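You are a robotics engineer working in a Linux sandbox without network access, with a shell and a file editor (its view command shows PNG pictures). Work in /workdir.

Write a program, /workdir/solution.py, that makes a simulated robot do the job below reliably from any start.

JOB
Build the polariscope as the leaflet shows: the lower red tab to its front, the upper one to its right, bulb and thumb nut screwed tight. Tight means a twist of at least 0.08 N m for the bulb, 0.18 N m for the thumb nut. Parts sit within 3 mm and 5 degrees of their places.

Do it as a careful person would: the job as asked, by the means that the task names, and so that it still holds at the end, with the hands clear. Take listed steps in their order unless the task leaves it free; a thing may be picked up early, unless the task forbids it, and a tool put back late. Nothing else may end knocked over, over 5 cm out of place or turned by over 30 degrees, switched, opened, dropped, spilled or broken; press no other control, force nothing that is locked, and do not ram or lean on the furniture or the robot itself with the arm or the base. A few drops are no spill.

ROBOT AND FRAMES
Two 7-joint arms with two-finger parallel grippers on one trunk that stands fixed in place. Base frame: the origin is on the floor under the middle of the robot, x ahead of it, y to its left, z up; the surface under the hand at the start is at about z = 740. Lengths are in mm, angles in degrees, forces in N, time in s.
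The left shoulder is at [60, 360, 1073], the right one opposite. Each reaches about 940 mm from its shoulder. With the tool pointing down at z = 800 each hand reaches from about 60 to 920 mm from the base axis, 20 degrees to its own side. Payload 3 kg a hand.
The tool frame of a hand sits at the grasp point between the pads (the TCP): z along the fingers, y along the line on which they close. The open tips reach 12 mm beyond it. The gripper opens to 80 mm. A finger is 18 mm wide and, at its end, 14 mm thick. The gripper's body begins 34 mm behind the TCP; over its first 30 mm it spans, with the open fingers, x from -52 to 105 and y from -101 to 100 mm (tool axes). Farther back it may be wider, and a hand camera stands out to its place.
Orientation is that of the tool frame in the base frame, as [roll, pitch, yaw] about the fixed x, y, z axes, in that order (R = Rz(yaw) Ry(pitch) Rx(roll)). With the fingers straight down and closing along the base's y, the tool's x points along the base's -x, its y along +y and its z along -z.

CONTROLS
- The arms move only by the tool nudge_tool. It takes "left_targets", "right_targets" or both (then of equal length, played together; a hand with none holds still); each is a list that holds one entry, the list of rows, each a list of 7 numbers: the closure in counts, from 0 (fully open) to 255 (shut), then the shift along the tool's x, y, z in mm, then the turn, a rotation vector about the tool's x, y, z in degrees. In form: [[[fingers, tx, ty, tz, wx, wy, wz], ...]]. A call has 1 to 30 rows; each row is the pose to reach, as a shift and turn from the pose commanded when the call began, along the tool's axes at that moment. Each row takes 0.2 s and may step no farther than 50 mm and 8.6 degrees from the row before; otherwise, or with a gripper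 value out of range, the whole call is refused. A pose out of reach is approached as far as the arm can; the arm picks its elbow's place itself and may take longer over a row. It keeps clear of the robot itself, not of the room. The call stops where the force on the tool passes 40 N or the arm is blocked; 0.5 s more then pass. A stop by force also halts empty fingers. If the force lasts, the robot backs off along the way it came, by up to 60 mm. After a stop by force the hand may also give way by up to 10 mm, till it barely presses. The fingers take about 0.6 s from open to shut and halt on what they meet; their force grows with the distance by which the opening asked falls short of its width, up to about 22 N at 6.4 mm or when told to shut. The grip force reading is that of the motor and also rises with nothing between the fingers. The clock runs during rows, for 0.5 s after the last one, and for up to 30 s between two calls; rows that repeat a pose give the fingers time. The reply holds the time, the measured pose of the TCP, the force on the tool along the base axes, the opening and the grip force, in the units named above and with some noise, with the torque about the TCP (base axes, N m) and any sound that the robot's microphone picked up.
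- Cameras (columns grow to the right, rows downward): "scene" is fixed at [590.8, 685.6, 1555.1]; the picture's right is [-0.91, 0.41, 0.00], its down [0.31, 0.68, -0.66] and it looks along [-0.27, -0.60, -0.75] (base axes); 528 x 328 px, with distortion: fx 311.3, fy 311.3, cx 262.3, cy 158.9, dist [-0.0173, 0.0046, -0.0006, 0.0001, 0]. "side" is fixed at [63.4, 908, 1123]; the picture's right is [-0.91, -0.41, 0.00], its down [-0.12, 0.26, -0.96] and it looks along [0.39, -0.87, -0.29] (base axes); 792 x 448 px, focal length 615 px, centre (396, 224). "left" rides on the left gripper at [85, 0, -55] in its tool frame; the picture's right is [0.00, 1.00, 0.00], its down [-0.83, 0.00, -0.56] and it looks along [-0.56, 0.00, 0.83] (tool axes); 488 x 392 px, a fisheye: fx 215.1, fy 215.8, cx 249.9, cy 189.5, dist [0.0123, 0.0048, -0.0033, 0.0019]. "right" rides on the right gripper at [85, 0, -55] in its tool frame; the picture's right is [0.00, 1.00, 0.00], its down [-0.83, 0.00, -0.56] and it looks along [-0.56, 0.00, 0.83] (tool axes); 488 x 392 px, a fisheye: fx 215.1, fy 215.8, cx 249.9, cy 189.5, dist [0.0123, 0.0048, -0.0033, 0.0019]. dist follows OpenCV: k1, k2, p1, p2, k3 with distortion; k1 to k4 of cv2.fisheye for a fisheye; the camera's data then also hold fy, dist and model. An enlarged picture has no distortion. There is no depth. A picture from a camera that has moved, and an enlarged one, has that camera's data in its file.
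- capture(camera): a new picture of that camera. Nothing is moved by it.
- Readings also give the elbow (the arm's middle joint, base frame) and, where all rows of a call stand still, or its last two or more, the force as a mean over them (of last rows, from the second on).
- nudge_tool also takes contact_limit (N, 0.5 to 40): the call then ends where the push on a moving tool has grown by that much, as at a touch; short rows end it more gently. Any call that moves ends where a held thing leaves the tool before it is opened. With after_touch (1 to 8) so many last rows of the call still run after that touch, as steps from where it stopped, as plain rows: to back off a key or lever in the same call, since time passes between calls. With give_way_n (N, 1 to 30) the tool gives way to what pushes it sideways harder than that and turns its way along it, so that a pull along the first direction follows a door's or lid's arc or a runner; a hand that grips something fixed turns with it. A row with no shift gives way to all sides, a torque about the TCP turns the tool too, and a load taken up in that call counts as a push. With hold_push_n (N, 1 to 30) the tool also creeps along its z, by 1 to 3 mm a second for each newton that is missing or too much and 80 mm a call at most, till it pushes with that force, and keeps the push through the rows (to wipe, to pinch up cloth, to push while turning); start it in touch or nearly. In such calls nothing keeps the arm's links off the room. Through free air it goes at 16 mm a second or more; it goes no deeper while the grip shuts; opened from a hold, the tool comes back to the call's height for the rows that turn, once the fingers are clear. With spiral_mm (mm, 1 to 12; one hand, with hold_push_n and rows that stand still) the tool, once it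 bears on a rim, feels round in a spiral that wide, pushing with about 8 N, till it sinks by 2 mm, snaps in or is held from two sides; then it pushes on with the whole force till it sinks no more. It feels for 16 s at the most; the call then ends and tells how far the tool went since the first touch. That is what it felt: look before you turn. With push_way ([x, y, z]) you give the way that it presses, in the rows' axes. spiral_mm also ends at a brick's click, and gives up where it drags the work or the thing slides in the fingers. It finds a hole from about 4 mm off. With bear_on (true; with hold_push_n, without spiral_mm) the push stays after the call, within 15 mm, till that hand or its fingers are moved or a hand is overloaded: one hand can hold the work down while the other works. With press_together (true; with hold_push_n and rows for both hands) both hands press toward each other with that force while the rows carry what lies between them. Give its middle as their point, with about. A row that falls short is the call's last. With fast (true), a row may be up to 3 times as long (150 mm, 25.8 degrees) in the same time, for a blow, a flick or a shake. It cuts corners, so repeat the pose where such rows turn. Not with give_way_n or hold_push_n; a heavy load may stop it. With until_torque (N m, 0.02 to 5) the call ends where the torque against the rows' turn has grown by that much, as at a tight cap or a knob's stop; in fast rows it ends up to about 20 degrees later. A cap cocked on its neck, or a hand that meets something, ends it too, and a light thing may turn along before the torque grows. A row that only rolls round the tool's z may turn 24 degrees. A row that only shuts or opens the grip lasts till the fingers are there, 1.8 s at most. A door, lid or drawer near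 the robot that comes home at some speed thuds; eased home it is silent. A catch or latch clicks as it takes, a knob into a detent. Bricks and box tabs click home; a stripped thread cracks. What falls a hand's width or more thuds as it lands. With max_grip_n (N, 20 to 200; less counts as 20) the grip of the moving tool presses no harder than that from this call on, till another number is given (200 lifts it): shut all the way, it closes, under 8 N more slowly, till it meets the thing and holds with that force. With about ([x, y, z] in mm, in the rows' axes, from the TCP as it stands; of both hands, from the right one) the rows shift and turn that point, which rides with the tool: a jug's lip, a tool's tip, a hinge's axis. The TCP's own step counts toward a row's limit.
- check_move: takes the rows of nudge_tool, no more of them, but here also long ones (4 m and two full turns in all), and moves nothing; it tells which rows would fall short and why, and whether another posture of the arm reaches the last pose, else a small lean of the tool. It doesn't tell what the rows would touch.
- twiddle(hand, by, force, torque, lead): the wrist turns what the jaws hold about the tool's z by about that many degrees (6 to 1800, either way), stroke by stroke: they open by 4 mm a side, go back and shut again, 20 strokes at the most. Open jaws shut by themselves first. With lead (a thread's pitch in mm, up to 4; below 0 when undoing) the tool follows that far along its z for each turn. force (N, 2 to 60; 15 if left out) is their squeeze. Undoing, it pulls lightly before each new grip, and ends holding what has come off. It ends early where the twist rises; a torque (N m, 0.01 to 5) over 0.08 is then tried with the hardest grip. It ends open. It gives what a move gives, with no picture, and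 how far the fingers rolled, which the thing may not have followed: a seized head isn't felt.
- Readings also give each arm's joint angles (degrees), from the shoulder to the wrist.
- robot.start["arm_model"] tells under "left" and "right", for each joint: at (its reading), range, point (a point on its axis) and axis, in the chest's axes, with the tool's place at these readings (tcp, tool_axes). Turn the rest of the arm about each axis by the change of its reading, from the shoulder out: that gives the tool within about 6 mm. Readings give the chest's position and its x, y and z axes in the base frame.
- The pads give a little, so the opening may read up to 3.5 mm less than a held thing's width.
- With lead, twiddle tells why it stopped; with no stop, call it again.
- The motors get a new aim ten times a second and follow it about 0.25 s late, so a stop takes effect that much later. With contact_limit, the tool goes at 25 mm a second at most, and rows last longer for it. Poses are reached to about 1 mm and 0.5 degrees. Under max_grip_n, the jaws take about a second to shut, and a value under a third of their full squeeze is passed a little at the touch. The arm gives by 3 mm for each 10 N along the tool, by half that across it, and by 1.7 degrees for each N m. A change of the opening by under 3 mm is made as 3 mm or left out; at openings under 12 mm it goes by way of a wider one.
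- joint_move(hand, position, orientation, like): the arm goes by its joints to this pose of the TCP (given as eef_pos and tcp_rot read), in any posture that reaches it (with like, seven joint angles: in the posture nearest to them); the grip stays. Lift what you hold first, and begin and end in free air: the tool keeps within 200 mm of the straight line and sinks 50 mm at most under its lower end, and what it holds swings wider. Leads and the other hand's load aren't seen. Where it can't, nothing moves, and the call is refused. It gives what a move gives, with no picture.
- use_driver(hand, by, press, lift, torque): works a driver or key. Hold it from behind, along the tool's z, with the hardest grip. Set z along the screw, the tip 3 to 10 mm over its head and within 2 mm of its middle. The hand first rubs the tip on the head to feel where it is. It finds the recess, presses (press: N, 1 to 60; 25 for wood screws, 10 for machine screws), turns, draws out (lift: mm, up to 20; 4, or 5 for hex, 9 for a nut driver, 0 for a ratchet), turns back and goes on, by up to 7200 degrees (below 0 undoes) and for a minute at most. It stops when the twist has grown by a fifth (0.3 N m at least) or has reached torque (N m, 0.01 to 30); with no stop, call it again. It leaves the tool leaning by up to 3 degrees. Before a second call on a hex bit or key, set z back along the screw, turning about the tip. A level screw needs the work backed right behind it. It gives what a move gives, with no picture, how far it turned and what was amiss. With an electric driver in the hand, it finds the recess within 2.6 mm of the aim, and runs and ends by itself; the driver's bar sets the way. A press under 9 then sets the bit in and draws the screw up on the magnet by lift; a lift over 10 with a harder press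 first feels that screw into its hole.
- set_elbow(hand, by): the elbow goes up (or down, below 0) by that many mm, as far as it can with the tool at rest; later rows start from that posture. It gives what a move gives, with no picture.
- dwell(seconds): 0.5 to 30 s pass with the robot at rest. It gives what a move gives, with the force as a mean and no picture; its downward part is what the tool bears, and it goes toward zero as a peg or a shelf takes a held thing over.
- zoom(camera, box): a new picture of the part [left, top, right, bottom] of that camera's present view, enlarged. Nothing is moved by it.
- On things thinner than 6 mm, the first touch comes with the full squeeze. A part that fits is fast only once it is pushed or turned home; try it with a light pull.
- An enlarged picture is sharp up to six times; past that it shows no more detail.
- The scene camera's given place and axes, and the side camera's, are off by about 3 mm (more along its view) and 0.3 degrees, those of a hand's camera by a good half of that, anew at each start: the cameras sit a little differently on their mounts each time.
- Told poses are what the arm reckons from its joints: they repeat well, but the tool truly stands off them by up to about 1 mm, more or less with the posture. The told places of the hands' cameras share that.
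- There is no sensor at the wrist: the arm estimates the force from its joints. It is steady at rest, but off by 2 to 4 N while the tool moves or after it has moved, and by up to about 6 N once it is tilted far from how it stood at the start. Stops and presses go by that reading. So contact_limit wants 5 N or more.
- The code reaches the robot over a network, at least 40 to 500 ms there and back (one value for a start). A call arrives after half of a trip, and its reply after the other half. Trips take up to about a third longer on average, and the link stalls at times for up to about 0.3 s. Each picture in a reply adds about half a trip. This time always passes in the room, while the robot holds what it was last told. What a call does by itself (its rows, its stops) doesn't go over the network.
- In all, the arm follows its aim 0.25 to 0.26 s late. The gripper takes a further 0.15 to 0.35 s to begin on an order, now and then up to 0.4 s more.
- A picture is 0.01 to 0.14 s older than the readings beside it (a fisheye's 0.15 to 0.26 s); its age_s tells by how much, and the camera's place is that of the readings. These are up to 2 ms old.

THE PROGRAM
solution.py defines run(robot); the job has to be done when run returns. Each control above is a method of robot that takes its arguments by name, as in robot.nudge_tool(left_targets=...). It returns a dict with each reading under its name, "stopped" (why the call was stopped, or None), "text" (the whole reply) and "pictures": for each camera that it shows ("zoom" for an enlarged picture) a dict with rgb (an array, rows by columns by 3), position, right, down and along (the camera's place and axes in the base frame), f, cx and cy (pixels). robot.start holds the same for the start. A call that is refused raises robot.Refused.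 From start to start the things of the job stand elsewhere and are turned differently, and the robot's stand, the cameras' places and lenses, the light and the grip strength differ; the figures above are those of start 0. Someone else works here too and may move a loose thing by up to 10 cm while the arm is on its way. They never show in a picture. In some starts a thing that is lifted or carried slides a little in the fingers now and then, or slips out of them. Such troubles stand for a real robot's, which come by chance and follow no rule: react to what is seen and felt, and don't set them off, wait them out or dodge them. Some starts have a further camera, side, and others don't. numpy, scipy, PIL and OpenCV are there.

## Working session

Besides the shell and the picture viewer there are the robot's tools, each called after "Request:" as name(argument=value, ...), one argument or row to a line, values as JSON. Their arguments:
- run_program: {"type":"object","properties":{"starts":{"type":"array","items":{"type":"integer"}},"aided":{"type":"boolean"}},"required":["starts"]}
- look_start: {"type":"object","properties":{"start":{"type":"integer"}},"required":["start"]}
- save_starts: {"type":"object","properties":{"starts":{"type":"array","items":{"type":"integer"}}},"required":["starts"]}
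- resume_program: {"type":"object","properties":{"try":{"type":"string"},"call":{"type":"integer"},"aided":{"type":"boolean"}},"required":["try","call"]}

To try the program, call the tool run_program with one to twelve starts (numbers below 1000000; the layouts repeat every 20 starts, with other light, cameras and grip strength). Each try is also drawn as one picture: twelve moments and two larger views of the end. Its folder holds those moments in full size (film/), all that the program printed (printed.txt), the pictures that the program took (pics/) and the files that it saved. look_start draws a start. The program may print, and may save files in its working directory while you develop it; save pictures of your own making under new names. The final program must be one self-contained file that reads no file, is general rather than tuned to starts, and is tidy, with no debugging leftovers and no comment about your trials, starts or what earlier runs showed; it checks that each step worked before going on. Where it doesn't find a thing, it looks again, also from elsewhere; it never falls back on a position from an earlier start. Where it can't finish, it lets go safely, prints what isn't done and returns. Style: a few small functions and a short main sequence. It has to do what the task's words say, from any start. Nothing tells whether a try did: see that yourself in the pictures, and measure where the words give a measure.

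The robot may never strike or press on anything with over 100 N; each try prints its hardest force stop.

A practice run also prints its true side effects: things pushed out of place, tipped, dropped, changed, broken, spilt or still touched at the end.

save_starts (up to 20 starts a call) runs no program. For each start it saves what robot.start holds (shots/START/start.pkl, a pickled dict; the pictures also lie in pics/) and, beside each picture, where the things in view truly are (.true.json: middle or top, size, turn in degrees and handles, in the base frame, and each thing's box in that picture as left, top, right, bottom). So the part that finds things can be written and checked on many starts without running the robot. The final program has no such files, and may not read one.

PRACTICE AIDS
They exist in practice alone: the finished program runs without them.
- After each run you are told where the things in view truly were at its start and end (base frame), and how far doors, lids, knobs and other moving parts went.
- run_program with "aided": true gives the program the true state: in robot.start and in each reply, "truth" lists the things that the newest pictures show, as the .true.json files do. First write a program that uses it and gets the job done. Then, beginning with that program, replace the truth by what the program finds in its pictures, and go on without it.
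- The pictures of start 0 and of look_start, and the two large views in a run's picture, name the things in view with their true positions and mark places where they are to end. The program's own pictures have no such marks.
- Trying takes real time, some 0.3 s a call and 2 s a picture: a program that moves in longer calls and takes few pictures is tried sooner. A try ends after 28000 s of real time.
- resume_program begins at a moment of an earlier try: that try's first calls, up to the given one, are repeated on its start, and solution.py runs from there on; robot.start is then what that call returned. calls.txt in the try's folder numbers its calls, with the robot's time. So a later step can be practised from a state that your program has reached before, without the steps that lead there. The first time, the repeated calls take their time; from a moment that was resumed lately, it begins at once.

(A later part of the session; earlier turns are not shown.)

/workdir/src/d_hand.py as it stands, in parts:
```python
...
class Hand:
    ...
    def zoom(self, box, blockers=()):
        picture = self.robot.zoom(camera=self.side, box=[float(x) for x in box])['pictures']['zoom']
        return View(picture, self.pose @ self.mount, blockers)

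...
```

View /workdir/runs/043_start123/film.png

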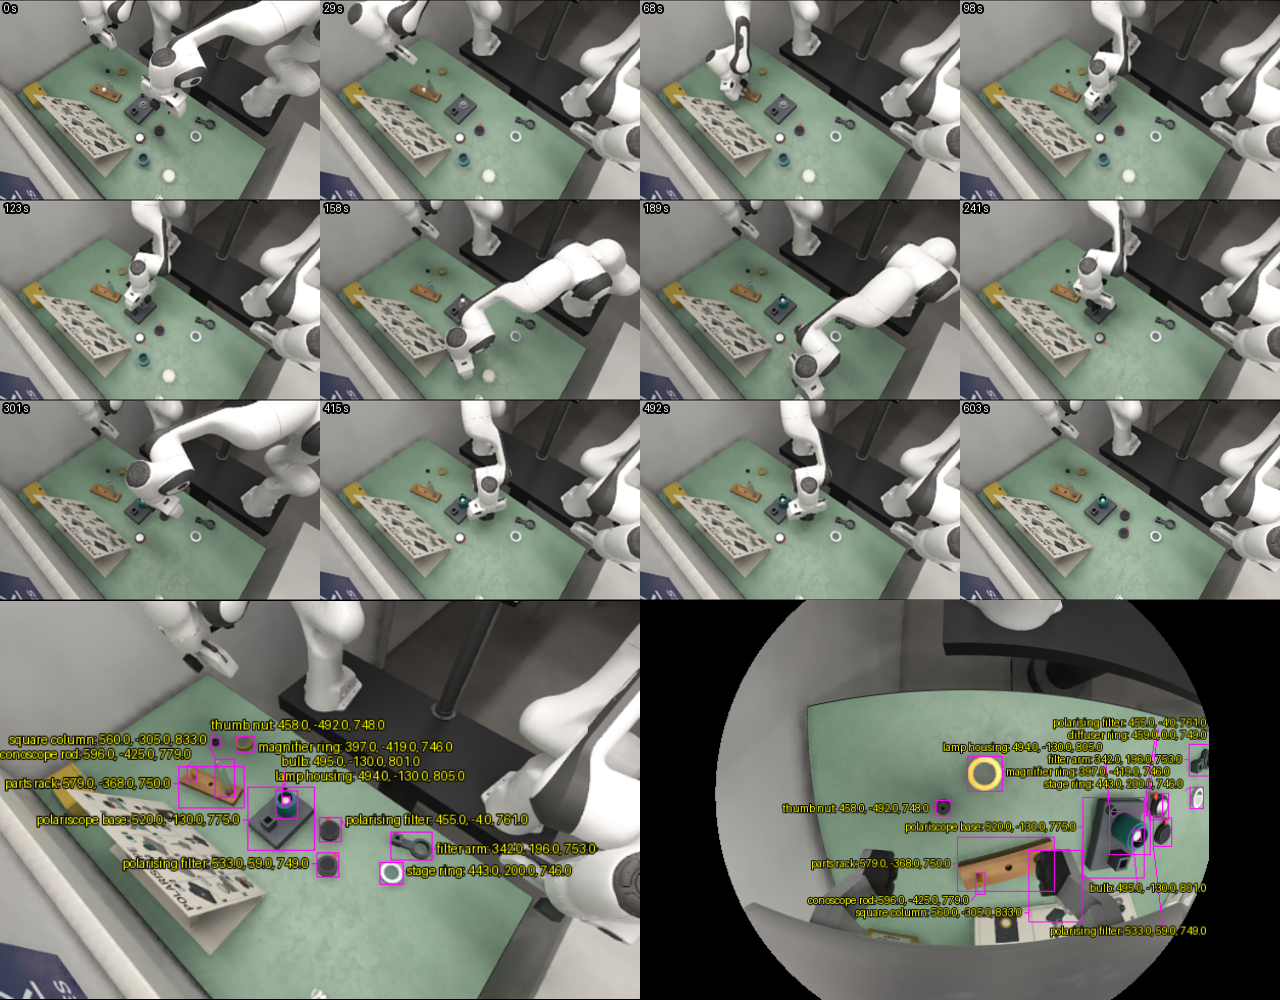

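```bash
cd /workdir && sed -n 100,165p runs/043_start123/calls.txt | cut -c1-200
```

```text
100 241.2 s zoom
101 241.5 s zoom
102 245.4 s nudge_tool
103 246.9 s nudge_tool
104 248.6 s nudge_tool
105 250.4 s nudge_tool
106 267.2 s nudge_tool
107 269.0 s nudge_tool
108 270.8 s nudge_tool
109 273.0 s nudge_tool
110 273.1 s zoom
111 277.4 s nudge_tool
112 280.3 s nudge_tool
113 281.4 s nudge_tool
114 288.0 s nudge_tool
115 289.3 s nudge_tool
116 290.7 s nudge_tool
117 296.0 s nudge_tool
118 300.7 s nudge_tool
119 300.8 s zoom
120 304.0 s nudge_tool
121 304.0 s zoom
122 307.2 s nudge_tool
123 311.8 s nudge_tool
124 311.9 s zoom
125 315.1 s nudge_tool
126 315.2 s zoom
127 337.8 s nudge_tool
128 337.9 s zoom
129 341.1 s nudge_tool
130 344.3 s nudge_tool
131 346.4 s nudge_tool
132 348.6 s nudge_tool
133 352.2 s nudge_tool
134 352.3 s zoom
135 356.5 s nudge_tool
136 358.6 s nudge_tool
137 359.8 s nudge_tool
138 366.4 s nudge_tool
139 367.6 s nudge_tool
140 369.0 s nudge_tool
141 374.1 s nudge_tool
142 375.2 s nudge_tool
143 378.8 s nudge_tool
144 378.9 s zoom
145 382.0 s nudge_tool
146 382.1 s zoom
147 385.1 s nudge_tool
148 386.0 s nudge_tool
149 390.0 s nudge_tool
150 390.1 s zoom
151 393.3 s nudge_tool
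152 393.4 s zoom
153 415.4 s nudge_tool
154 415.5 s zoom
155 418.7 s nudge_tool
156 421.9 s nudge_tool
157 423.9 s nudge_tool
158 425.4 s nudge_tool
159 429.1 s nudge_tool
160 429.2 s zoom
161 433.3 s nudge_tool
162 436.4 s nudge_tool
163 437.6 s nudge_tool
164 444.1 s nudge_tool
165 445.4 s nudge_tool
```

```bash
cd /workdir && sed -n 66,106p runs/043_start123/calls.txt | cut -c1-200 | paste - - - ; ls runs/043_start123/pics/*.png | sed 's/.*\///' | tr '\n' ' '; ls runs/043_start123/film
python3 - <<'E'
import cv2, numpy as np
names=['094','097','104','105','114','118','125','126','136']
ims=[]
for n in names:
    im=cv2.imread(f'runs/043_start123/pics/{n}_zoom.png'); im=cv2.resize(im,(400,400)); cv2.putText(im,n,(5,25),0,0.8,(0,255,255),2); ims.append(im)
cv2.imwrite('/tmp/m123.png',np.vstack([np.hstack(ims[i:i+3]) for i in (0,3,6)]))
E
```

```text
66 168.9 s zoom	67 172.9 s nudge_tool	68 174.4 s nudge_tool
69 176.4 s nudge_tool	70 177.4 s nudge_tool	71 178.6 s nudge_tool
72 180.0 s nudge_tool	73 182.7 s nudge_tool	74 182.7 s zoom
75 188.7 s nudge_tool	76 188.8 s zoom	77 191.2 s nudge_tool
78 194.4 s nudge_tool	79 196.3 s nudge_tool	80 197.9 s nudge_tool
81 202.6 s nudge_tool	82 202.6 s zoom	83 202.9 s zoom
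84 206.5 s nudge_tool	85 208.1 s nudge_tool	86 210.1 s nudge_tool
87 211.0 s nudge_tool	88 212.2 s nudge_tool	89 213.6 s nudge_tool
90 215.9 s nudge_tool	91 216.0 s zoom	92 222.4 s nudge_tool
93 228.5 s nudge_tool	94 228.6 s zoom	95 231.0 s nudge_tool
96 234.2 s nudge_tool	97 236.1 s nudge_tool	98 237.7 s nudge_tool
99 241.1 s nudge_tool	100 241.2 s zoom	101 241.5 s zoom
102 245.4 s nudge_tool	103 246.9 s nudge_tool	104 248.6 s nudge_tool
105 250.4 s nudge_tool	106 267.2 s nudge_tool	
000_left.png 000_right.png 000_scene.png 000_side.png 004_zoom.png 007_zoom.png 010_zoom.png 012_zoom.png 016_zoom.png 019_zoom.png 022_zoom.png 027_zoom.png 035_zoom.png 036_zoom.png 072_zoom.png 076_zoom.png 084_zoom.png 085_zoom.png 094_zoom.png 097_zoom.png 104_zoom.png 105_zoom.png 114_zoom.png 118_zoom.png 125_zoom.png 126_zoom.png 136_zoom.png 147_zoom.png 149_zoom.png 152_zoom.png 154_zoom.png 157_zoom.png 163_zoom.png 175_zoom.png 177_zoom.png 181_zoom.png 183_zoom.png 186_zoom.png 192_zoom.png 202_zoom.png 204_zoom.png 208_zoom.png 210_zoom.png 213_zoom.png 219_zoom.png 229_zoom.png 231_zoom.png 234_zoom.png 236_zoom.png 239_zoom.png 245_zoom.png 00_0s.png
01_29s.png
02_68s.png
03_98s.png
04_123s.png
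05_158s.png
06_189s.png
07_241s.png
08_301s.png
09_415s.png
10_492s.png
11_603s.png
```

View /tmp/m123.png

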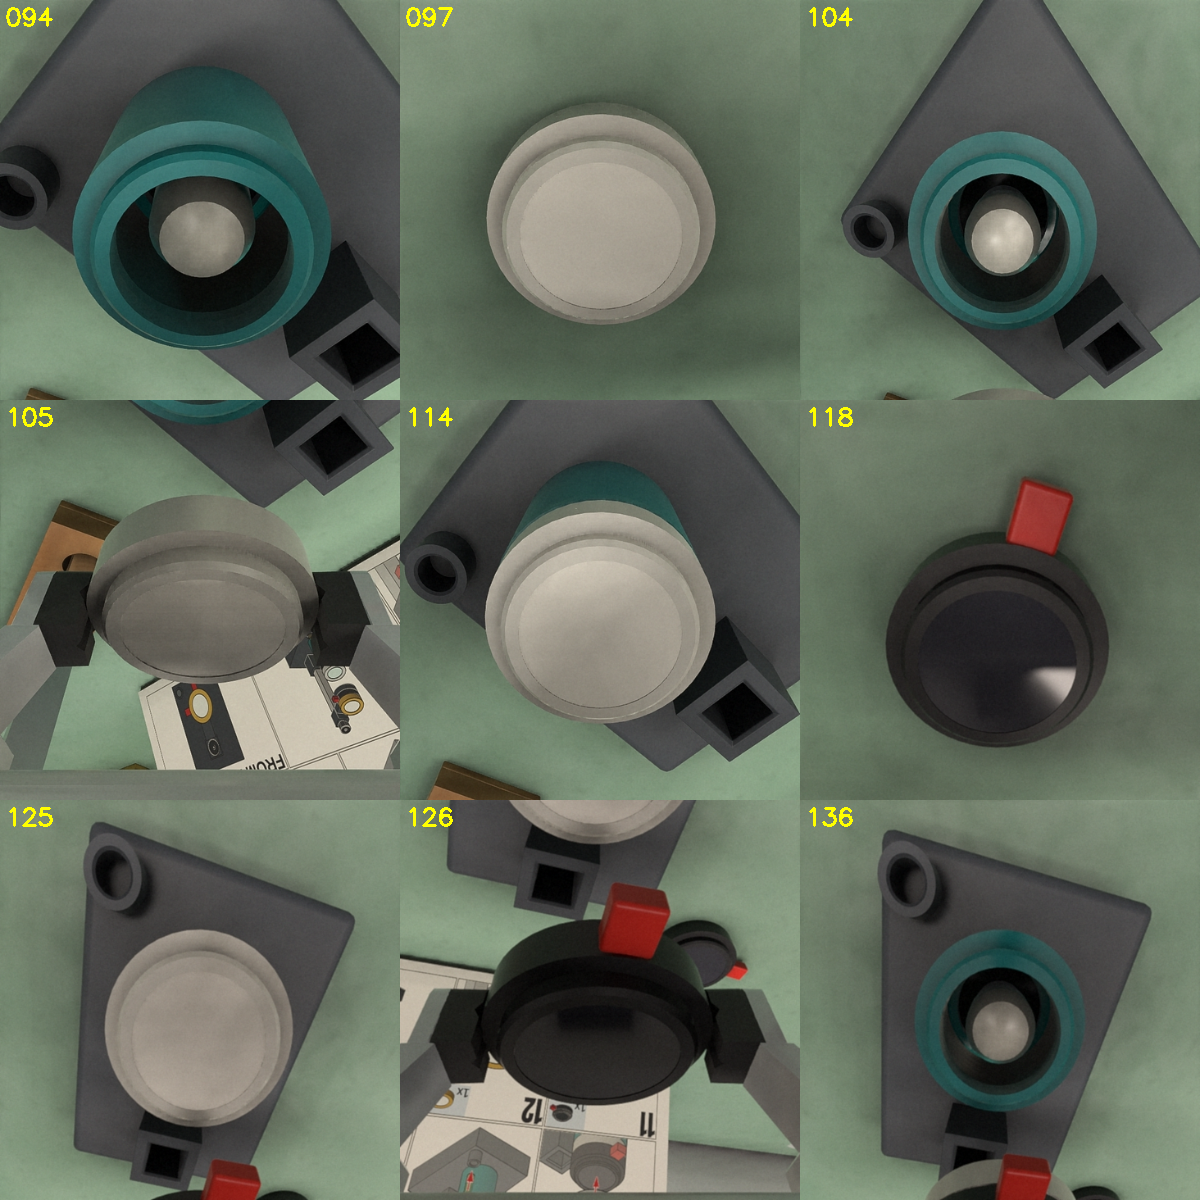

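```bash
cd /workdir && cat dev/build.sh dev/tail.py dev/show.py dev/resume.py && sh dev/build.sh && md5sum solution.py
```

```text
cd /workdir; cat src/[a-h]_*.py > solution.py; [ "$1" = final ] || cat dev/tail.py >> solution.py; python3 -c "import ast;ast.parse(open('solution.py').read())"


import pickle, time, traceback
_LOG, _R = [], {}
_NAMES = {id(v): k for k, v in list(globals().items()) if isinstance(v, Shape)}
def _note(kind, **kw):
    _LOG.append(dict(kind=kind, t=_R.get('t'), n=_R.get('n'), **kw))
class _Robot:
    def __init__(self, robot):
        self._r, self.start, self.Refused = robot, robot.start, robot.Refused
        _R.update(n=0, t=0)
    def __getattr__(self, name):
        f = getattr(self._r, name)
        def call(**kw):
            r = f(**kw); _R['n'] += 1; _R['t'] = r.get('time', _R['t'])
            if r.get('truth'): _R['truth'] = r['truth']
            _note('call', name=name, args={k: v for k, v in kw.items()}, reply={k: v for k, v in r.items() if k not in ('pictures', 'truth')})
            return r
        return call
_fit = fit
def fit(views, shape, pose, spread, pivot=None):
    out = _fit(views, shape, pose, spread, pivot)
    if not _R.get('survey'):
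        v = views[0]
        _note('fit', shape=_NAMES.get(id(shape), 'pads'), before=pose, after=out[0], support=out[1], spread=spread, pivot=pivot,
              jpg=cv2.imencode('.png', v.rgb)[1], camera=v.camera, f=v.focal, c=v.centre, truth=_R.get('truth'),
              blockers=[(_NAMES.get(id(s), None) or 2 * (s.solids[0].at[1] - 7), p) for s, p in v.blockers])
    return out
_survey = Bench.survey
def _sv(self, *a, **k):
    _R['survey'] = True
    try: return _survey(self, *a, **k)
    finally:
        _R['survey'] = False; _note('survey', poses={t.name: t.pose for t in self.things})
Bench.survey = _sv
def _trace(name):
    f = globals()[name]
    def g(*a, **k):
        _note('enter', name=name, what=[x.name if isinstance(x, Thing) else x.side for x in a if isinstance(x, (Thing, Hand))])
        try: return f(*a, **k)
        except Trouble as e:
            _note('trouble', name=name, text=str(e)); raise
    globals()[name] = g
for _n in 'topple set_right set_aside turn_over press_home put_away install take close_on let_go lower slide_rack pass_over sight_seat screw check'.split():
    if _n in globals(): _trace(_n)
_run = run
def run(robot):
    try: _run(_Robot(robot))
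    except Exception: print(traceback.format_exc()[-900:])
    finally: pickle.dump(_LOG, open('log.pkl', 'wb'))
_install = install
def install(bench, part):
    if _DROP.get(part.name): _arm_drop(bench, part)
    return _install(bench, part)
def _arm_drop(bench, part):
    for hand in bench.hands:
        def drop(poses, settle=2, hand=hand):
            if hand.part is not part or not _DROP.get(part.name) or len(poses) < 6: return Hand.follow(hand, poses, settle)
            k = max(2, int(_DROP.pop(part.name) * min(len(poses), 22))); rows = poses[:k + 3]; g = min(hand.reading('opening') + 20, 80)
            part.trail = list(np.linspace(part.pose, rows[-1] @ hand.hold, 4)); hand.part = part.pose = None
            hand.send([between(hand.pose, q) for q in rows], [0] * (k - 2) + [g] * (len(rows) - k + 2)); hand.gap = g
            raise Lost('DROPPED')
        hand.follow = drop
_DROP = {}
_RANDOM_DROPS = 0
_run2 = run
def run(robot):
    if _RANDOM_DROPS:
        rng = np.random.default_rng(int(robot.start['pictures']['left']['rgb'][::37, ::41].sum()))
        names = ['bulb', 'lamp housing', 'diffuser', 'lower filter', 'stage', 'rod', 'column', 'filter arm', 'thumb nut', 'upper filter', 'magnifier']
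        _DROP.update({str(n): round(rng.uniform(0.15, 0.9), 2) for n in rng.choice(names, _RANDOM_DROPS, replace=False)}); print(_DROP)
    _run2(robot)
from plan import *
FLAT_RING_SHAPE=STAGE
def last(k=None):
    ds=sorted(glob.glob('runs/*'),key=lambda d:(int(d[5:8]),int(d.split('start')[1])))
    return ds[-1] if k is None else [d for d in ds if d.endswith('_start'+k) or d[5:]==k][-1]
def mkview(e):
    bl=[(globals()[s] if isinstance(s,str) else fingers(s),p) for s,p in e['blockers']]
    return View(dict(rgb=cv2.imdecode(e['jpg'],1),f=e['f'],cx=e['c'][0],cy=e['c'][1]),e['camera'],bl)
def terr(e):
    best=None
    for t in e['truth'] or []:
        k,p=true_pose(t)
        if k and SH.get(k) is globals().get(e['shape']):
            d=e['after'][:3,3]-p[:3,3]
            if best is None or np.linalg.norm(d)<np.linalg.norm(best): best=d
    return best
def trace(d,lo=0,hi=1e9,calls=False):
    L=log(d); k=-1
    for e in L:
        k+=e['kind']=='fit'
        if not lo<=e['n']<=hi: continue
        if e['kind']=='enter' and e['name'] in('topple','turn_over','press_home','put_away','install','set_right','set_aside','pass_over','screw'): print('#%d t%.0f'%(e['n'],e['t']),e['name'],*e['what'])
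        if e['kind']=='trouble' and e['name']=='install': print('  TROUBLE',e['text'])
        if e['kind']=='fit' and e['support']>=max(x['support'] for x in L if x['kind']=='fit' and x['n']==e['n']):
            ch=between(e['before'],e['after']); te=terr(e)
            print('  f%d #%d %s s%.2f d%s r%s'%(k,e['n'],e['shape'],e['support'],(e['after']-e['before'])[:3,3].round(1),turn_of(ch).round(1)),'' if te is None else 'err%s'%te.round(1))
        if e['kind']=='call':
            r=e['reply']; a=e['args']; side='left' if 'left_targets' in a else 'right'
            opts={x:v for x,v in a.items() if 'targets' not in x and x!='push_way'}
            if e['name']=='nudge_tool' and (calls or r['stopped'] and 'contact_limit' not in a or 'spiral_mm' in a):
                print('   #%d'%e['n'],side[0],len(a[side+'_targets'][0]),opts or '',r[side+'_eef_pos'],'F',r[side+'_wrist_force'],'Tz',r[side+'_ft_torque'][2],'o',r[side+'_opening'],(r['stopped'] or '')[:70])
def sheet(d,idx,cols=5,size=330):
    F=[e for e in log(d) if e['kind']=='fit']; ims=[]
    for k in idx:
        if k>=len(F): break
        e=F[k]; v=mkview(e); sh=globals().get(e['shape']) or Pads(40)
        im=cv2.resize(overlay(v,[(sh,e['after'])],1.0),(size,size),interpolation=cv2.INTER_AREA); cv2.putText(im,'%d %s %.2f'%(k,e['shape'],e['support']),(3,16),0,.5,(255,255,0),1); ims.append(im)
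    grid(ims,min(cols,len(ims)),'pics/sheet.png')
if __name__=='__main__':
    a=sys.argv[1:]; d=last(a[1] if len(a)>1 and a[1]!='-' else None); n=[int(x) for x in a[2:]]
    if a[0] in 'tc': print(d); trace(d,*n[:2],**({'calls':True} if a[0]=='c' else {}))
    if a[0]=='s': sheet(d,n,size=330 if len(n)>6 else 520,cols=5 if len(n)>6 else 3)
    if a[0]=='r': sheet(d,range(*n))
"""appends a harness to solution.py that takes up a logged try at a call: resume.py <try> <call> <steps to run> [code]"""
from show import *
import subprocess
d=last(sys.argv[1]); n=int(sys.argv[2]); L=[e for e in log(d) if e['n']<=n]
poses={k:None if p is None else p.tolist() for k,p in [e for e in L if e['kind']=='survey'][-1]['poses'].items()}
poses['base']=[e for e in L if e['kind']=='fit' and e['shape']=='BASE'][-1]['after'].tolist()
mounts=[between(c['after'],c['camera']).tolist() for c in L if c['kind']=='fit' and c['shape']=='pads'][-2:]
cur=[e for e in L if e['kind']=='enter' and e['name']=='install'][-1]['what'][0]
subprocess.run(['sh','dev/build.sh'])
open('solution.py','a').write(f'''
def _run(robot):
    robot.start = dict(robot.start, pictures={{s: robot.capture(camera=s)['pictures'][s] for s in ('left', 'right')}})
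    bench = Bench(robot); parts = leaflet_steps(bench.base); bench.things += parts
    for t in bench.things: t.pose = np.array({poses!r}[t.name]) if {poses!r}[t.name] else None
    for h, m in zip(bench.hands, {mounts!r}): h.mount = np.array(m); h.gap = h.reading('opening')
    bench.leaflet.fixed = True; bench.base.level(); left, right = bench.hands
    bench.top = Delaunay(np.array([(250, -650), (900, -650), (900, 650), (250, 650.)]))
    k = [p.name for p in parts].index({cur!r}); part = parts[k]
    for p in parts[:k]: p.pose = raised(p.place(bench.base), -p.thread[0] if p.thread else 0); p.fixed = p.parent.fixed = True
    try: {sys.argv[4] if len(sys.argv)>4 else 'pass'}
    except Trouble as e: print('first:', e)
    for p in parts[k:k + {sys.argv[3]}]: print(p.name, persist(bench, install, p))
    persist(bench, finish)
''')
6ef72b954616588a3de909546121f4f5  solution.py
```

Request:
run_program(
  starts=[123],
)

```text
start 123: the program ran to its end; ended at 679 s after 295 calls; force stops 0; side effects: none; picture: runs/044_start123/film.png
truly, at the start (base frame, mm): lamp housing middle [712.0, 78.0, 771.0], turned -90.0 degrees; diffuser ring middle [686.0, 216.0, 749.0], turned -24.0 degrees; polarising filter middle [644.0, -10.0, 749.0], turned 173.0 degrees; stage ring middle [443.0, 200.0, 746.0], turned 118.0 degrees; conoscope rod middle [596.0, -425.0, 779.0], turned -74.0 degrees; square column middle [560.0, -305.0, 833.0], turned -74.0 degrees; filter arm middle [342.0, 196.0, 753.0], turned -160.0 degrees; polarising filter middle [539.0, 30.0, 749.0], turned -58.0 degrees; magnifier ring middle [397.0, -419.0, 746.0], turned 168.0 degrees; bulb middle [579.0, -368.0, 772.0], turned -74.0 degrees; thumb nut middle [458.0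, -492.0, 748.0], turned -70.0 degrees; parts rack middle [579.0, -368.0, 750.0], turned -74.0 degrees; polariscope base middle [520.0, -130.0, 775.0], turned -90.0 degrees; leaflet middle [799.0, -219.0, 873.0], turned -89.0 degrees
truly, at the end (base frame, mm): lamp housing middle [495.0, -130.0, 805.0], turned -60.0 degrees; diffuser ring middle [494.0, -130.0, 839.0], turned -53.0 degrees; polarising filter middle [494.0, -137.0, 936.0], turned 0.0 degrees; stage ring middle [495.0, -130.0, 861.0], turned 83.0 degrees; conoscope rod middle [457.0, -173.0, 807.0], turned 15.0 degrees; square column middle [564.0, -130.0, 861.0], turned -90.0 degrees; filter arm middle [521.0, -130.0, 928.0], turned -90.0 degrees; polarising filter middle [488.0, -130.0, 851.0], turned -90.0 degrees; magnifier ring middle [494.0, -130.0, 945.0], turned -148.0 degrees; bulb middle [495.0, -130.0, 801.0], turned -10.0 degrees; thumb nut middle [563.0, -130.0, 950.0], turned 134.0 degrees; parts rack middle [579.0, -368.0, 750.0], turned -74.0 degrees; polariscope base middle [520.0, -130.0, 775.0], turned -90.0 degrees
stage: the stage is not where it was
```

```bash
cd /workdir && python3 dev/show.py c 123 92 116 2>&1 | cut -c1-220; cat > solution.py <<'E'
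def run(robot):
    s = robot.start
    for k in ('right_eef_pos', 'right_tcp_rot', 'right_wrist_force', 'right_ft_torque', 'right_opening', 'stopped'):
        print(k, s.get(k))
    print(s['text'][:700])
    robot.zoom(camera='right', box=[150, 120, 350, 320])
    robot.zoom(camera='side', box=[300, 100, 500, 300])
E
```

```text
runs/044_start123
  f29 #92 DIFFUSER s0.82 d[ 0.1 -0.  -0.7] r[ 0.1  0.5 -0. ] 
   #93 l 7  [495.9, -129.7, 874.5] F [0.4, -0.4, -1.2] Tz 0.27 o 56.2 
   #94 l 5 {'contact_limit': 8.0} [495.5, -130.0, 859.5] F [-0.5, 0.4, 0.9] Tz 0.34 o 56.2 
   #95 l 7 {'contact_limit': 8.0} [495.7, -130.5, 851.5] F [-1.2, 0.8, 5.6] Tz 0.22 o 56.2 
   #96 l 2  [495.0, -129.8, 852.0] F [0.5, 0.1, -0.4] Tz 0.21 o 56.2 
   #97 l 3  [495.0, -129.8, 851.9] F [0.5, 0.0, -0.4] Tz 0.21 o 56.2 
   #98 l 2  [495.6, -129.3, 851.7] F [-0.4, -0.4, 0.6] Tz 0.24 o 71.4 
   #99 l 7  [516.6, -151.3, 900.6] F [0.8, 1.2, -2.0] Tz 0.18 o 71.4 
  f32 #100 DIFFUSER s0.85 d[ 0.7  0.6 -0.6] r[-0.   0.2 -0. ] 
#100 t222 install lower filter
   #101 l 23  [401.4, 450.1, 1039.1] F [-0.5, 0.1, -1.8] Tz 0.14 o 71.4 
   #102 r 24  [562.9, 58.2, 810.4] F [1.1, -1.5, -0.7] Tz -0.01 o 73.3 
  f33 #104 FILTER s0.79 d[ 0.5 -1.2 -0.8] r[-0.1  0.1 -2.9] 
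   #105 r 7  [544.6, 33.5, 789.1] F [0.7, -1.5, 0.8] Tz 0.1 o 73.3 
   #107 r 13 {'contact_limit': 8.0} [544.6, 33.6, 753.8] F [2.1, -0.4, 1.3] Tz -0.08 o 73.3 
   #108 r 2  [544.6, 33.6, 753.9] F [2.1, -0.5, 1.3] Tz -0.08 o 57.0 
   #109 r 5  [544.7, 34.1, 779.4] F [2.9, -0.5, -0.5] Tz -0.14 o 57.0 
   #110 r 13  [553.0, -114.2, 888.8] F [1.8, -1.4, -0.4] Tz -0.19 o 57.0 
  f34 #111 DIFFUSER s0.63 d[-0.6 -0.2 -0.2] r[-0.  0.  0.] 
  f36 #112 FILTER s0.74 d[-0.1  0.   0.5] r[ 0.   0.1 -0.3] 
   #113 r 7  [495.2, -130.0, 879.0] F [0.7, -1.2, -1.7] Tz -0.04 o 57.0 
   #114 r 5 {'contact_limit': 8.0} [495.7, -128.8, 865.0] F [2.2, -1.2, 0.9] Tz -0.2 o 57.0 
   #115 r 7 {'contact_limit': 8.0} [496.1, -128.8, 856.8] F [2.4, -0.8, -0.9] Tz -0.13 o 57.0 stopped in row 7 (right hand): the force on the tool changed by as muc
   #116 r 3  [495.1, -129.6, 856.6] F [2.0, -1.0, -1.3] Tz -0.11 o 57.0 
```

Request:
resume_program(
  try="043_start123",
  call=104,
)

```text
start 123: the program ran to its end; ended at 249 s after 2 calls; force stops 0; side effects: ps analyser is still touched; picture: runs/045_start123/film.png
truly, at the start (base frame, mm): lamp housing middle [712.0, 78.0, 771.0], turned -90.0 degrees; diffuser ring middle [686.0, 216.0, 749.0], turned -24.0 degrees; polarising filter middle [644.0, -10.0, 749.0], turned 173.0 degrees; stage ring middle [443.0, 200.0, 746.0], turned 118.0 degrees; conoscope rod middle [596.0, -425.0, 779.0], turned -74.0 degrees; square column middle [560.0, -305.0, 833.0], turned -74.0 degrees; filter arm middle [342.0, 196.0, 753.0], turned -160.0 degrees; polarising filter middle [539.0, 30.0, 749.0], turned -58.0 degrees; magnifier ring middle [397.0, -419.0, 746.0], turned 168.0 degrees; bulb middle [579.0, -368.0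, 772.0], turned -74.0 degrees; thumb nut middle [458.0, -492.0, 748.0], turned -70.0 degrees; parts rack middle [579.0, -368.0, 750.0], turned -74.0 degrees; polariscope base middle [520.0, -130.0, 775.0], turned -90.0 degrees; leaflet middle [799.0, -219.0, 873.0], turned -89.0 degrees
truly, at the end (base frame, mm): lamp housing middle [495.0, -130.0, 805.0], turned -105.0 degrees; diffuser ring middle [495.0, -130.0, 839.0], turned -54.0 degrees; polarising filter middle [644.0, -10.0, 749.0], turned 173.0 degrees; stage ring middle [443.0, 200.0, 746.0], turned 118.0 degrees; conoscope rod middle [596.0, -425.0, 779.0], turned -74.0 degrees; square column middle [560.0, -305.0, 833.0], turned -74.0 degrees; filter arm middle [342.0, 196.0, 753.0], turned -160.0 degrees; polarising filter middle [489.0, -130.0, 851.0], turned -88.0 degrees; magnifier ring middle [397.0, -419.0, 746.0], turned 168.0 degrees; bulb middle [495.0, -130.0, 801.0], turned -26.0 degrees; thumb nut middle [458.0, -492.0, 748.0], turned -70.0 degrees; polariscope base middle [520.0, -130.0, 775.0], turned -90.0 degrees; parts rack middle [579.0, -368.0, 750.0], turned -74.0 degrees; leaflet middle [799.0, -219.0, 873.0], turned -89.0 degrees
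right_eef_pos [495.4, -130.0, 860.0]
right_tcp_rot [180.0, 0.2, -167.7]
right_wrist_force [1.3, 0.1, -1.8]
right_ft_torque [-0.02, 0.12, -0.01]
right_opening 56.6
stopped stopped in row 6 (right hand): the force on the tool changed by as much as was asked; the commanded pose now lies on the row's line, as far along as the tool got
time: 248.6
left_eef_pos: [399.0, 449.6, 1040.0]
left_tcp_rot: [180.0, -20.1, -179.9]
left_wrist_force: [-0.9, 0.0, -0.7]
left_ft_torque: [0.19, 0.0, 0.14]
left_opening: 71.8
left_grip_force: 0.1
left_joint angles: [8.5, -21.6, -19.8, 142.2, -10.3, 78.6, -4.8]
left_elbow: [21.0, 393.9, 1394.9]
right_eef_pos: [495.4, -130.0, 860.0]
right_tcp_rot: [180.0, 0.2, -167.7]
right_wrist_force: [1.3, 0.1, -1.8]
right_ft_torque: [-0.02, 0.12, -0.01]
right_opening: 56.6
right_grip_force: 33.5
right_joint angles: [22.1, 12.3, 5.4, 139.2, -2.6, 28.4, 17.5]
right_elbow: [194.0, -297.0, 1364.0]
right joints allow a turn about the tool's z of: [110.0, -260.0]
chest position: [0.2, 0.0, 1073.0]
chest axes: [[
```

Request:
resume_program(
  try="043_start123",
  call=106,
)

```text
start 123: the program ran to its end; ended at 268 s after 2 calls; force stops 0; side effects: ps analyser is still touched; picture: runs/046_start123/film.png
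truly, at the start (base frame, mm): lamp housing middle [712.0, 78.0, 771.0], turned -90.0 degrees; diffuser ring middle [686.0, 216.0, 749.0], turned -24.0 degrees; polarising filter middle [644.0, -10.0, 749.0], turned 173.0 degrees; stage ring middle [443.0, 200.0, 746.0], turned 118.0 degrees; conoscope rod middle [596.0, -425.0, 779.0], turned -74.0 degrees; square column middle [560.0, -305.0, 833.0], turned -74.0 degrees; filter arm middle [342.0, 196.0, 753.0], turned -160.0 degrees; polarising filter middle [539.0, 30.0, 749.0], turned -58.0 degrees; magnifier ring middle [397.0, -419.0, 746.0], turned 168.0 degrees; bulb middle [579.0, -368.0, 772.0], turned -74.0 degrees; thumb nut middle [458.0, -492.0, 748.0], turned -70.0 degrees; parts rack middle [579.0, -368.0, 750.0], turned -74.0 degrees; polariscope base middle [520.0, -130.0, 775.0], turned -90.0 degrees; leaflet middle [799.0, -219.0, 873.0], turned -89.0 degrees
truly, at the end (base frame, mm): lamp housing middle [494.0, -131.0, 805.0], turned -90.0 degrees; diffuser ring middle [494.0, -131.0, 839.0], turned -54.0 degrees; polarising filter middle [644.0, -10.0, 749.0], turned 173.0 degrees; stage ring middle [443.0, 200.0, 746.0], turned 118.0 degrees; conoscope rod middle [596.0, -425.0, 779.0], turned -74.0 degrees; square column middle [560.0, -305.0, 833.0], turned -74.0 degrees; filter arm middle [342.0, 196.0, 753.0], turned -160.0 degrees; polarising filter middle [488.0, -132.0, 851.0], turned -88.0 degrees; magnifier ring middle [397.0, -419.0, 746.0], turned 168.0 degrees; thumb nut middle [458.0, -492.0, 748.0], turned -70.0 degrees; polariscope base middle [520.0, -130.0, 775.0], turned -90.0 degrees; parts rack middle [579.0, -368.0, 750.0], turned -74.0 degrees; leaflet middle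 [799.0, -219.0, 873.0], turned -89.0 degrees
right_eef_pos [494.5, -131.8, 858.3]
right_tcp_rot [179.7, 0.8, -168.4]
right_wrist_force [3.0, 0.2, 8.0]
right_ft_torque [0.0, 0.15, 0.01]
right_opening 56.6
stopped None
time: 267.2
left_eef_pos: [398.9, 449.7, 1040.0]
left_tcp_rot: [180.0, -20.1, -179.9]
left_wrist_force: [0.0, -0.8, -0.7]
left_mean force: [-0.42, -0.39, -1.21]
left_ft_torque: [0.14, 0.07, 0.08]
left_opening: 71.8
left_grip_force: 0.1
left_joint angles: [8.5, -21.6, -19.8, 142.2, -10.3, 78.6, -4.8]
left_elbow: [21.0, 394.1, 1395.2]
right_eef_pos: [494.5, -131.8, 858.3]
right_tcp_rot: [179.7, 0.8, -168.4]
right_wrist_force: [3.0, 0.2, 8.0]
right_mean force: [0.53, -0.57, 7.08]
right_ft_torque: [0.0, 0.15, 0.01]
right_opening: 56.6
right_grip_force: 33.7
right_joint angles: [21.8, 12.2, 5.7, 139.9, -2.5, 27.1, 17.9]
right_elbow: [193.8, -297.9, 1365.0]
right joints allow a turn about the tool
```

```bash
cd /workdir && cat src/c_vision.py | sed -n 1,135p; cat runs/043_start123/pics/126_zoom.json | head -50; sed -n 1,30p dev/plan.py
```

```text
# ---------------------------------------------------------------- seeing

def unblocked(eye, points, blockers):
    """Which of the points show from `eye` past these shapes, each given with its pose."""
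    rays = points[:, None] + unit(eye - points)[:, None] * np.geomspace(0.6, 140, 56)[:, None]
    seen = np.ones(len(points), bool)
    for shape, pose in blockers:
        seen[seen] = ~shape.contains(apply(np.linalg.inv(pose), rays[seen])).any(1)
    return seen


class View:
    """A picture without distortion, the pose of its camera and what may block the sight."""

    def __init__(self, picture, camera, blockers=()):
        self.rgb, self.camera, self.blockers = picture['rgb'], camera, list(blockers)
        self.focal, self.centre = picture['f'], np.array([picture['cx'], picture['cy']])
        self.size = np.array(self.rgb.shape[1::-1])
        self.tones = cv2.GaussianBlur(16 * np.sqrt(self.rgb.astype(np.float32) + 8), (0, 0), 0.8)
        dx, dy = (cv2.Sobel(self.tones, -1, *order) / 8 for order in ((1, 0), (0, 1)))
        xx, xy, yy = (dx * dx).sum(-1), (dx * dy).sum(-1), (dy * dy).sum(-1)
        self.grain = cv2.GaussianBlur(np.dstack([xx - yy, 2 * xy]) / (xx + yy + 16)[..., None], (0, 0), 1.2)

    def project(self, points):
        local = (points - self.camera[:3, 3]) @ self.camera[:3, :3]
        return self.centre + self.focal * local[..., :2] / np.maximum(local[..., 2:], 1)

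    def shows(self, pixels, border=4):
        return ((pixels > border) & (pixels < self.size - 1 - border)).all(-1)

    def pick(self, image, points):
        """The values of an image of this view at these points; 0 outside the picture."""
        pixels = self.project(points)
        cells = np.clip(np.rint(pixels), 0, self.size - 1).astype(np.int32)
        values = image[cells[..., 1], cells[..., 0]]
        values[~self.shows(pixels, 0)] = 0
        return values

    def visible_edges(self, shape, pose):
        """Those edge points of the shape that show, and their normals in the picture."""
        edges = shape.edges(between(pose, self.camera)[:3, 3])
        points = apply(pose, edges[:, :3])
        pixels = self.project(points)
        normals = unit(self.project(apply(pose, edges[:, :3] + 0.1 * edges[:, 3:])) - pixels)[:, ::-1] * (1, -1)
        seen = self.shows(pixels) & unblocked(self.camera[:3, 3], points, [(shape, pose)] + self.blockers)
        return edges[seen, :3], normals[seen]

    def nearest_edges(self, pixels, normals, reach):
        """How far along each normal the picture has an edge, and how strong that is."""
        steps = np.arange(-reach - 1, reach + 1.01, 0.5)
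        across = pixels[:, None] + steps[:, None] * normals[:, None]
        sideways = (normals[:, ::-1] * (1, -1))[:, None]
        profile = np.mean([cv2.remap(self.tones, (across + k * sideways).astype(np.float32), None, cv2.INTER_LINEAR,
                                     borderMode=cv2.BORDER_REPLICATE) for k in (-2, -1, 0, 1, 2)], 0)
        slope = np.linalg.norm(profile[:, 2:] - profile[:, :-2], axis=-1)
        before, here, after = slope[:, :-2], slope[:, 1:-1], slope[:, 2:]
        merit = np.minimum(here, 20) * np.exp(-1.4 * (steps[2:-2] / reach) ** 2) * (here >= np.maximum(before, after))
        best = np.arange(len(pixels)), merit.argmax(1)
        shift = 0.25 * (before - after)[best] / np.minimum((before - 2 * here + after)[best], -1e-6)
        return steps[2:-2][best[1]] + np.clip(shift, -0.25, 0.25), here[best] * (merit[best] > 0)


def displaced(pivot, changes):
    """Motions by each change (a shift and a turn) in the frame of `pivot`."""
    motions = np.tile(np.eye(4), (len(changes), 1, 1))
    motions[:, :3, :3] = Rotation.from_rotvec(np.radians(changes[:, 3:])).as_matrix()
    motions[:, :3, 3] = changes[:, :3]
    return pivot @ motions @ np.linalg.inv(pivot)


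def placed(poses, points):
    return points @ poses[:, :3, :3].transpose(0, 2, 1) + poses[:, None, :3, 3]


def likely_changes(views, shape, pose, pivot, spread, count=3):
    """Of many random changes to the pose, a few distinct ones that lay its edges along the pictures'."""
    edges = [view.visible_edges(shape, pose) for view in views]
    draws = np.random.default_rng(0).normal(size=(2500, 6)) * np.linspace(0, 1.5, 2500)[:, None] ** 0.5
    poses = displaced(pivot, draws * spread) @ pose
    merit = np.zeros(len(draws))
    for view, (points, normals) in zip(views, edges):
        points, normals = points[::2], normals[::2]
        doubled = np.c_[normals[:, 0] ** 2 - normals[:, 1] ** 2, 2 * normals[:, 0] * normals[:, 1]]
        merit += (view.pick(view.grain, placed(poses, points)) * doubled).sum((1, 2))
    probes = views[0].project(placed(poses, shape.skin[::len(shape.skin) // 12 + 1]))
    chosen = []
    for _ in range(count):
        best = merit.argmax()
        chosen.append(draws[best] * spread)
        merit[np.linalg.norm(probes - probes[best], axis=-1).mean(1) < 3] = -np.inf
    return chosen


def refine(views, shape, pose, pivot, spread, change):
    """Least squares on the edges. Gives the change to the pose and the share of edges found."""
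    support, stiffness = 0.0, 2 / spread ** 2
    for reach in (5, 4, 3, 2, 2):
        poses = displaced(pivot, change + np.vstack([np.zeros(6), 0.01 * np.eye(6)])) @ pose
        if reach in (5, 3):
            edges = [view.visible_edges(shape, poses[0]) for view in views]
        rows = []
        for view, (points, normals) in zip(views, edges):
            if len(points):
                pixels = view.project(placed(poses, points))
                slopes = 100 * ((pixels[1:] - pixels[0]) * normals).sum(-1).T
                rows.append(np.c_[slopes, np.transpose(view.nearest_edges(pixels[0], normals, reach))])
        if sum(map(len, rows)) < 20:
            return change, 0.0
        rows = np.vstack(rows)
        slopes, gaps, strength = rows[:, :6], rows[:, 6], rows[:, 7]
        step = np.zeros(6)
        for _ in range(4):
            miss = gaps - slopes @ step
            weight = (strength > 2.5) * np.minimum(strength, 15) / 15 / (1 + (miss / (0.25 * reach)) ** 2)
            step = np.linalg.solve(slopes.T @ (slopes * weight[:, None]) + np.diag(stiffness),
                                   slopes.T @ (weight * gaps) - stiffness * change)
        change = change + step
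        support = np.mean(np.clip((strength - 1.5) / 3, 0, 1) * np.exp(-0.5 * ((gaps - slopes @ step) / 0.8) ** 2))
    return change, support


def fit(views, shape, pose, spread, pivot=None):
    """The pose near `pose` at which the shape's edges match the pictures, and how well they do.
    `spread` is the doubt in shift and turn along the axes of `pivot`."""
    pivot = frame(pose[:3, 3]) if pivot is None else pivot
    spread = np.maximum(spread, 0.01)
    tries = [refine(views, shape, pose, pivot, spread, change)
             for change in likely_changes(views, shape, pose, pivot, spread)]
    change, support = max(tries, key=lambda t: t[1] - 0.002 * np.sum((t[0] / spread) ** 2))
    return displaced(pivot, change[None])[0] @ pose, support


def fit_freely(views, shape, pose):
{"position": [471.2, -136.0, 942.7], "right": [-0.2589, 0.9659, -0.0004], "down": [0.7969, 0.2138, 0.5649], "along": [0.5457, 0.1459, -0.8251], "f": 458.6, "cx": 238.1, "cy": 103.3, "age_s": 0.185}import sys; sys.path.insert(0,'dev')
from vis import *
for f in sorted(glob.glob('src/[f-h]_*.py')): exec(compile(open(f).read(),f,'exec'))
class FH:
    def __init__(s,side): s.side=side; s.part=None
def mk(d):
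    b=Bench.__new__(Bench); b.hands=[FH('left'),FH('right')]
    b.base,b.leaflet,b.rack=Thing('base',BASE),Thing('leaflet',LEAFLET),Thing('rack',RACK)
    parts=leaflet_steps(b.base); b.things=[b.base,b.leaflet,b.rack]+parts
    for t in things(d):
        k,p=true_pose(t)
        if k is None: continue
        sh=LEAFLET if k=='leaflet' else SH[k]
        for th in b.things:
            if th.shape is sh and th.pose is None: th.pose=p; break
    est=pickle.load(open('/workdir/dev/est_%d.pkl'%(int(d.split('start')[1])%20),'rb'))
    for th,e in zip(b.things,est):
        if th.pose is None or th.shape is BULB: th.pose=e
    return b,parts
tl=lambda T:np.degrees(np.arcsin(T[2,0]))
if __name__=='__main__':
  for i in map(int,sys.argv[1:]) if sys.argv[1:] else range(20):
    b,parts=mk(RUNS[i]); out=[]; t0=time.time()
    for p in parts:
        room=Room(b.others(p))
        if p.pose[2,2]<.7:
            t1=time.time(); sh=rack_shift(b,p); ld=[b.rack]+b.in_rack(); r2=Room(b.others(p,*ld)+[Thing('',t.shape,frame(sh)@t.pose) for t in ld]); c=choose(r2,b.hands,ANYHOW[p.shape],p.pose); out.append('lying any %.1f c%d shift %s %.0fs'%(c[0],r2.clearance(apply(p.pose@c[2].pose,hand_cloud(c[2].gap))) if c[2] else 0,sh.round(),time.time()-t1))
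        else:
            places=[p.place(b.base,t) for t in range(0,360,p.shape.period or 15)]
            c,h,g,k=choose(room,b.hands,p.grips,p.pose,places)
```

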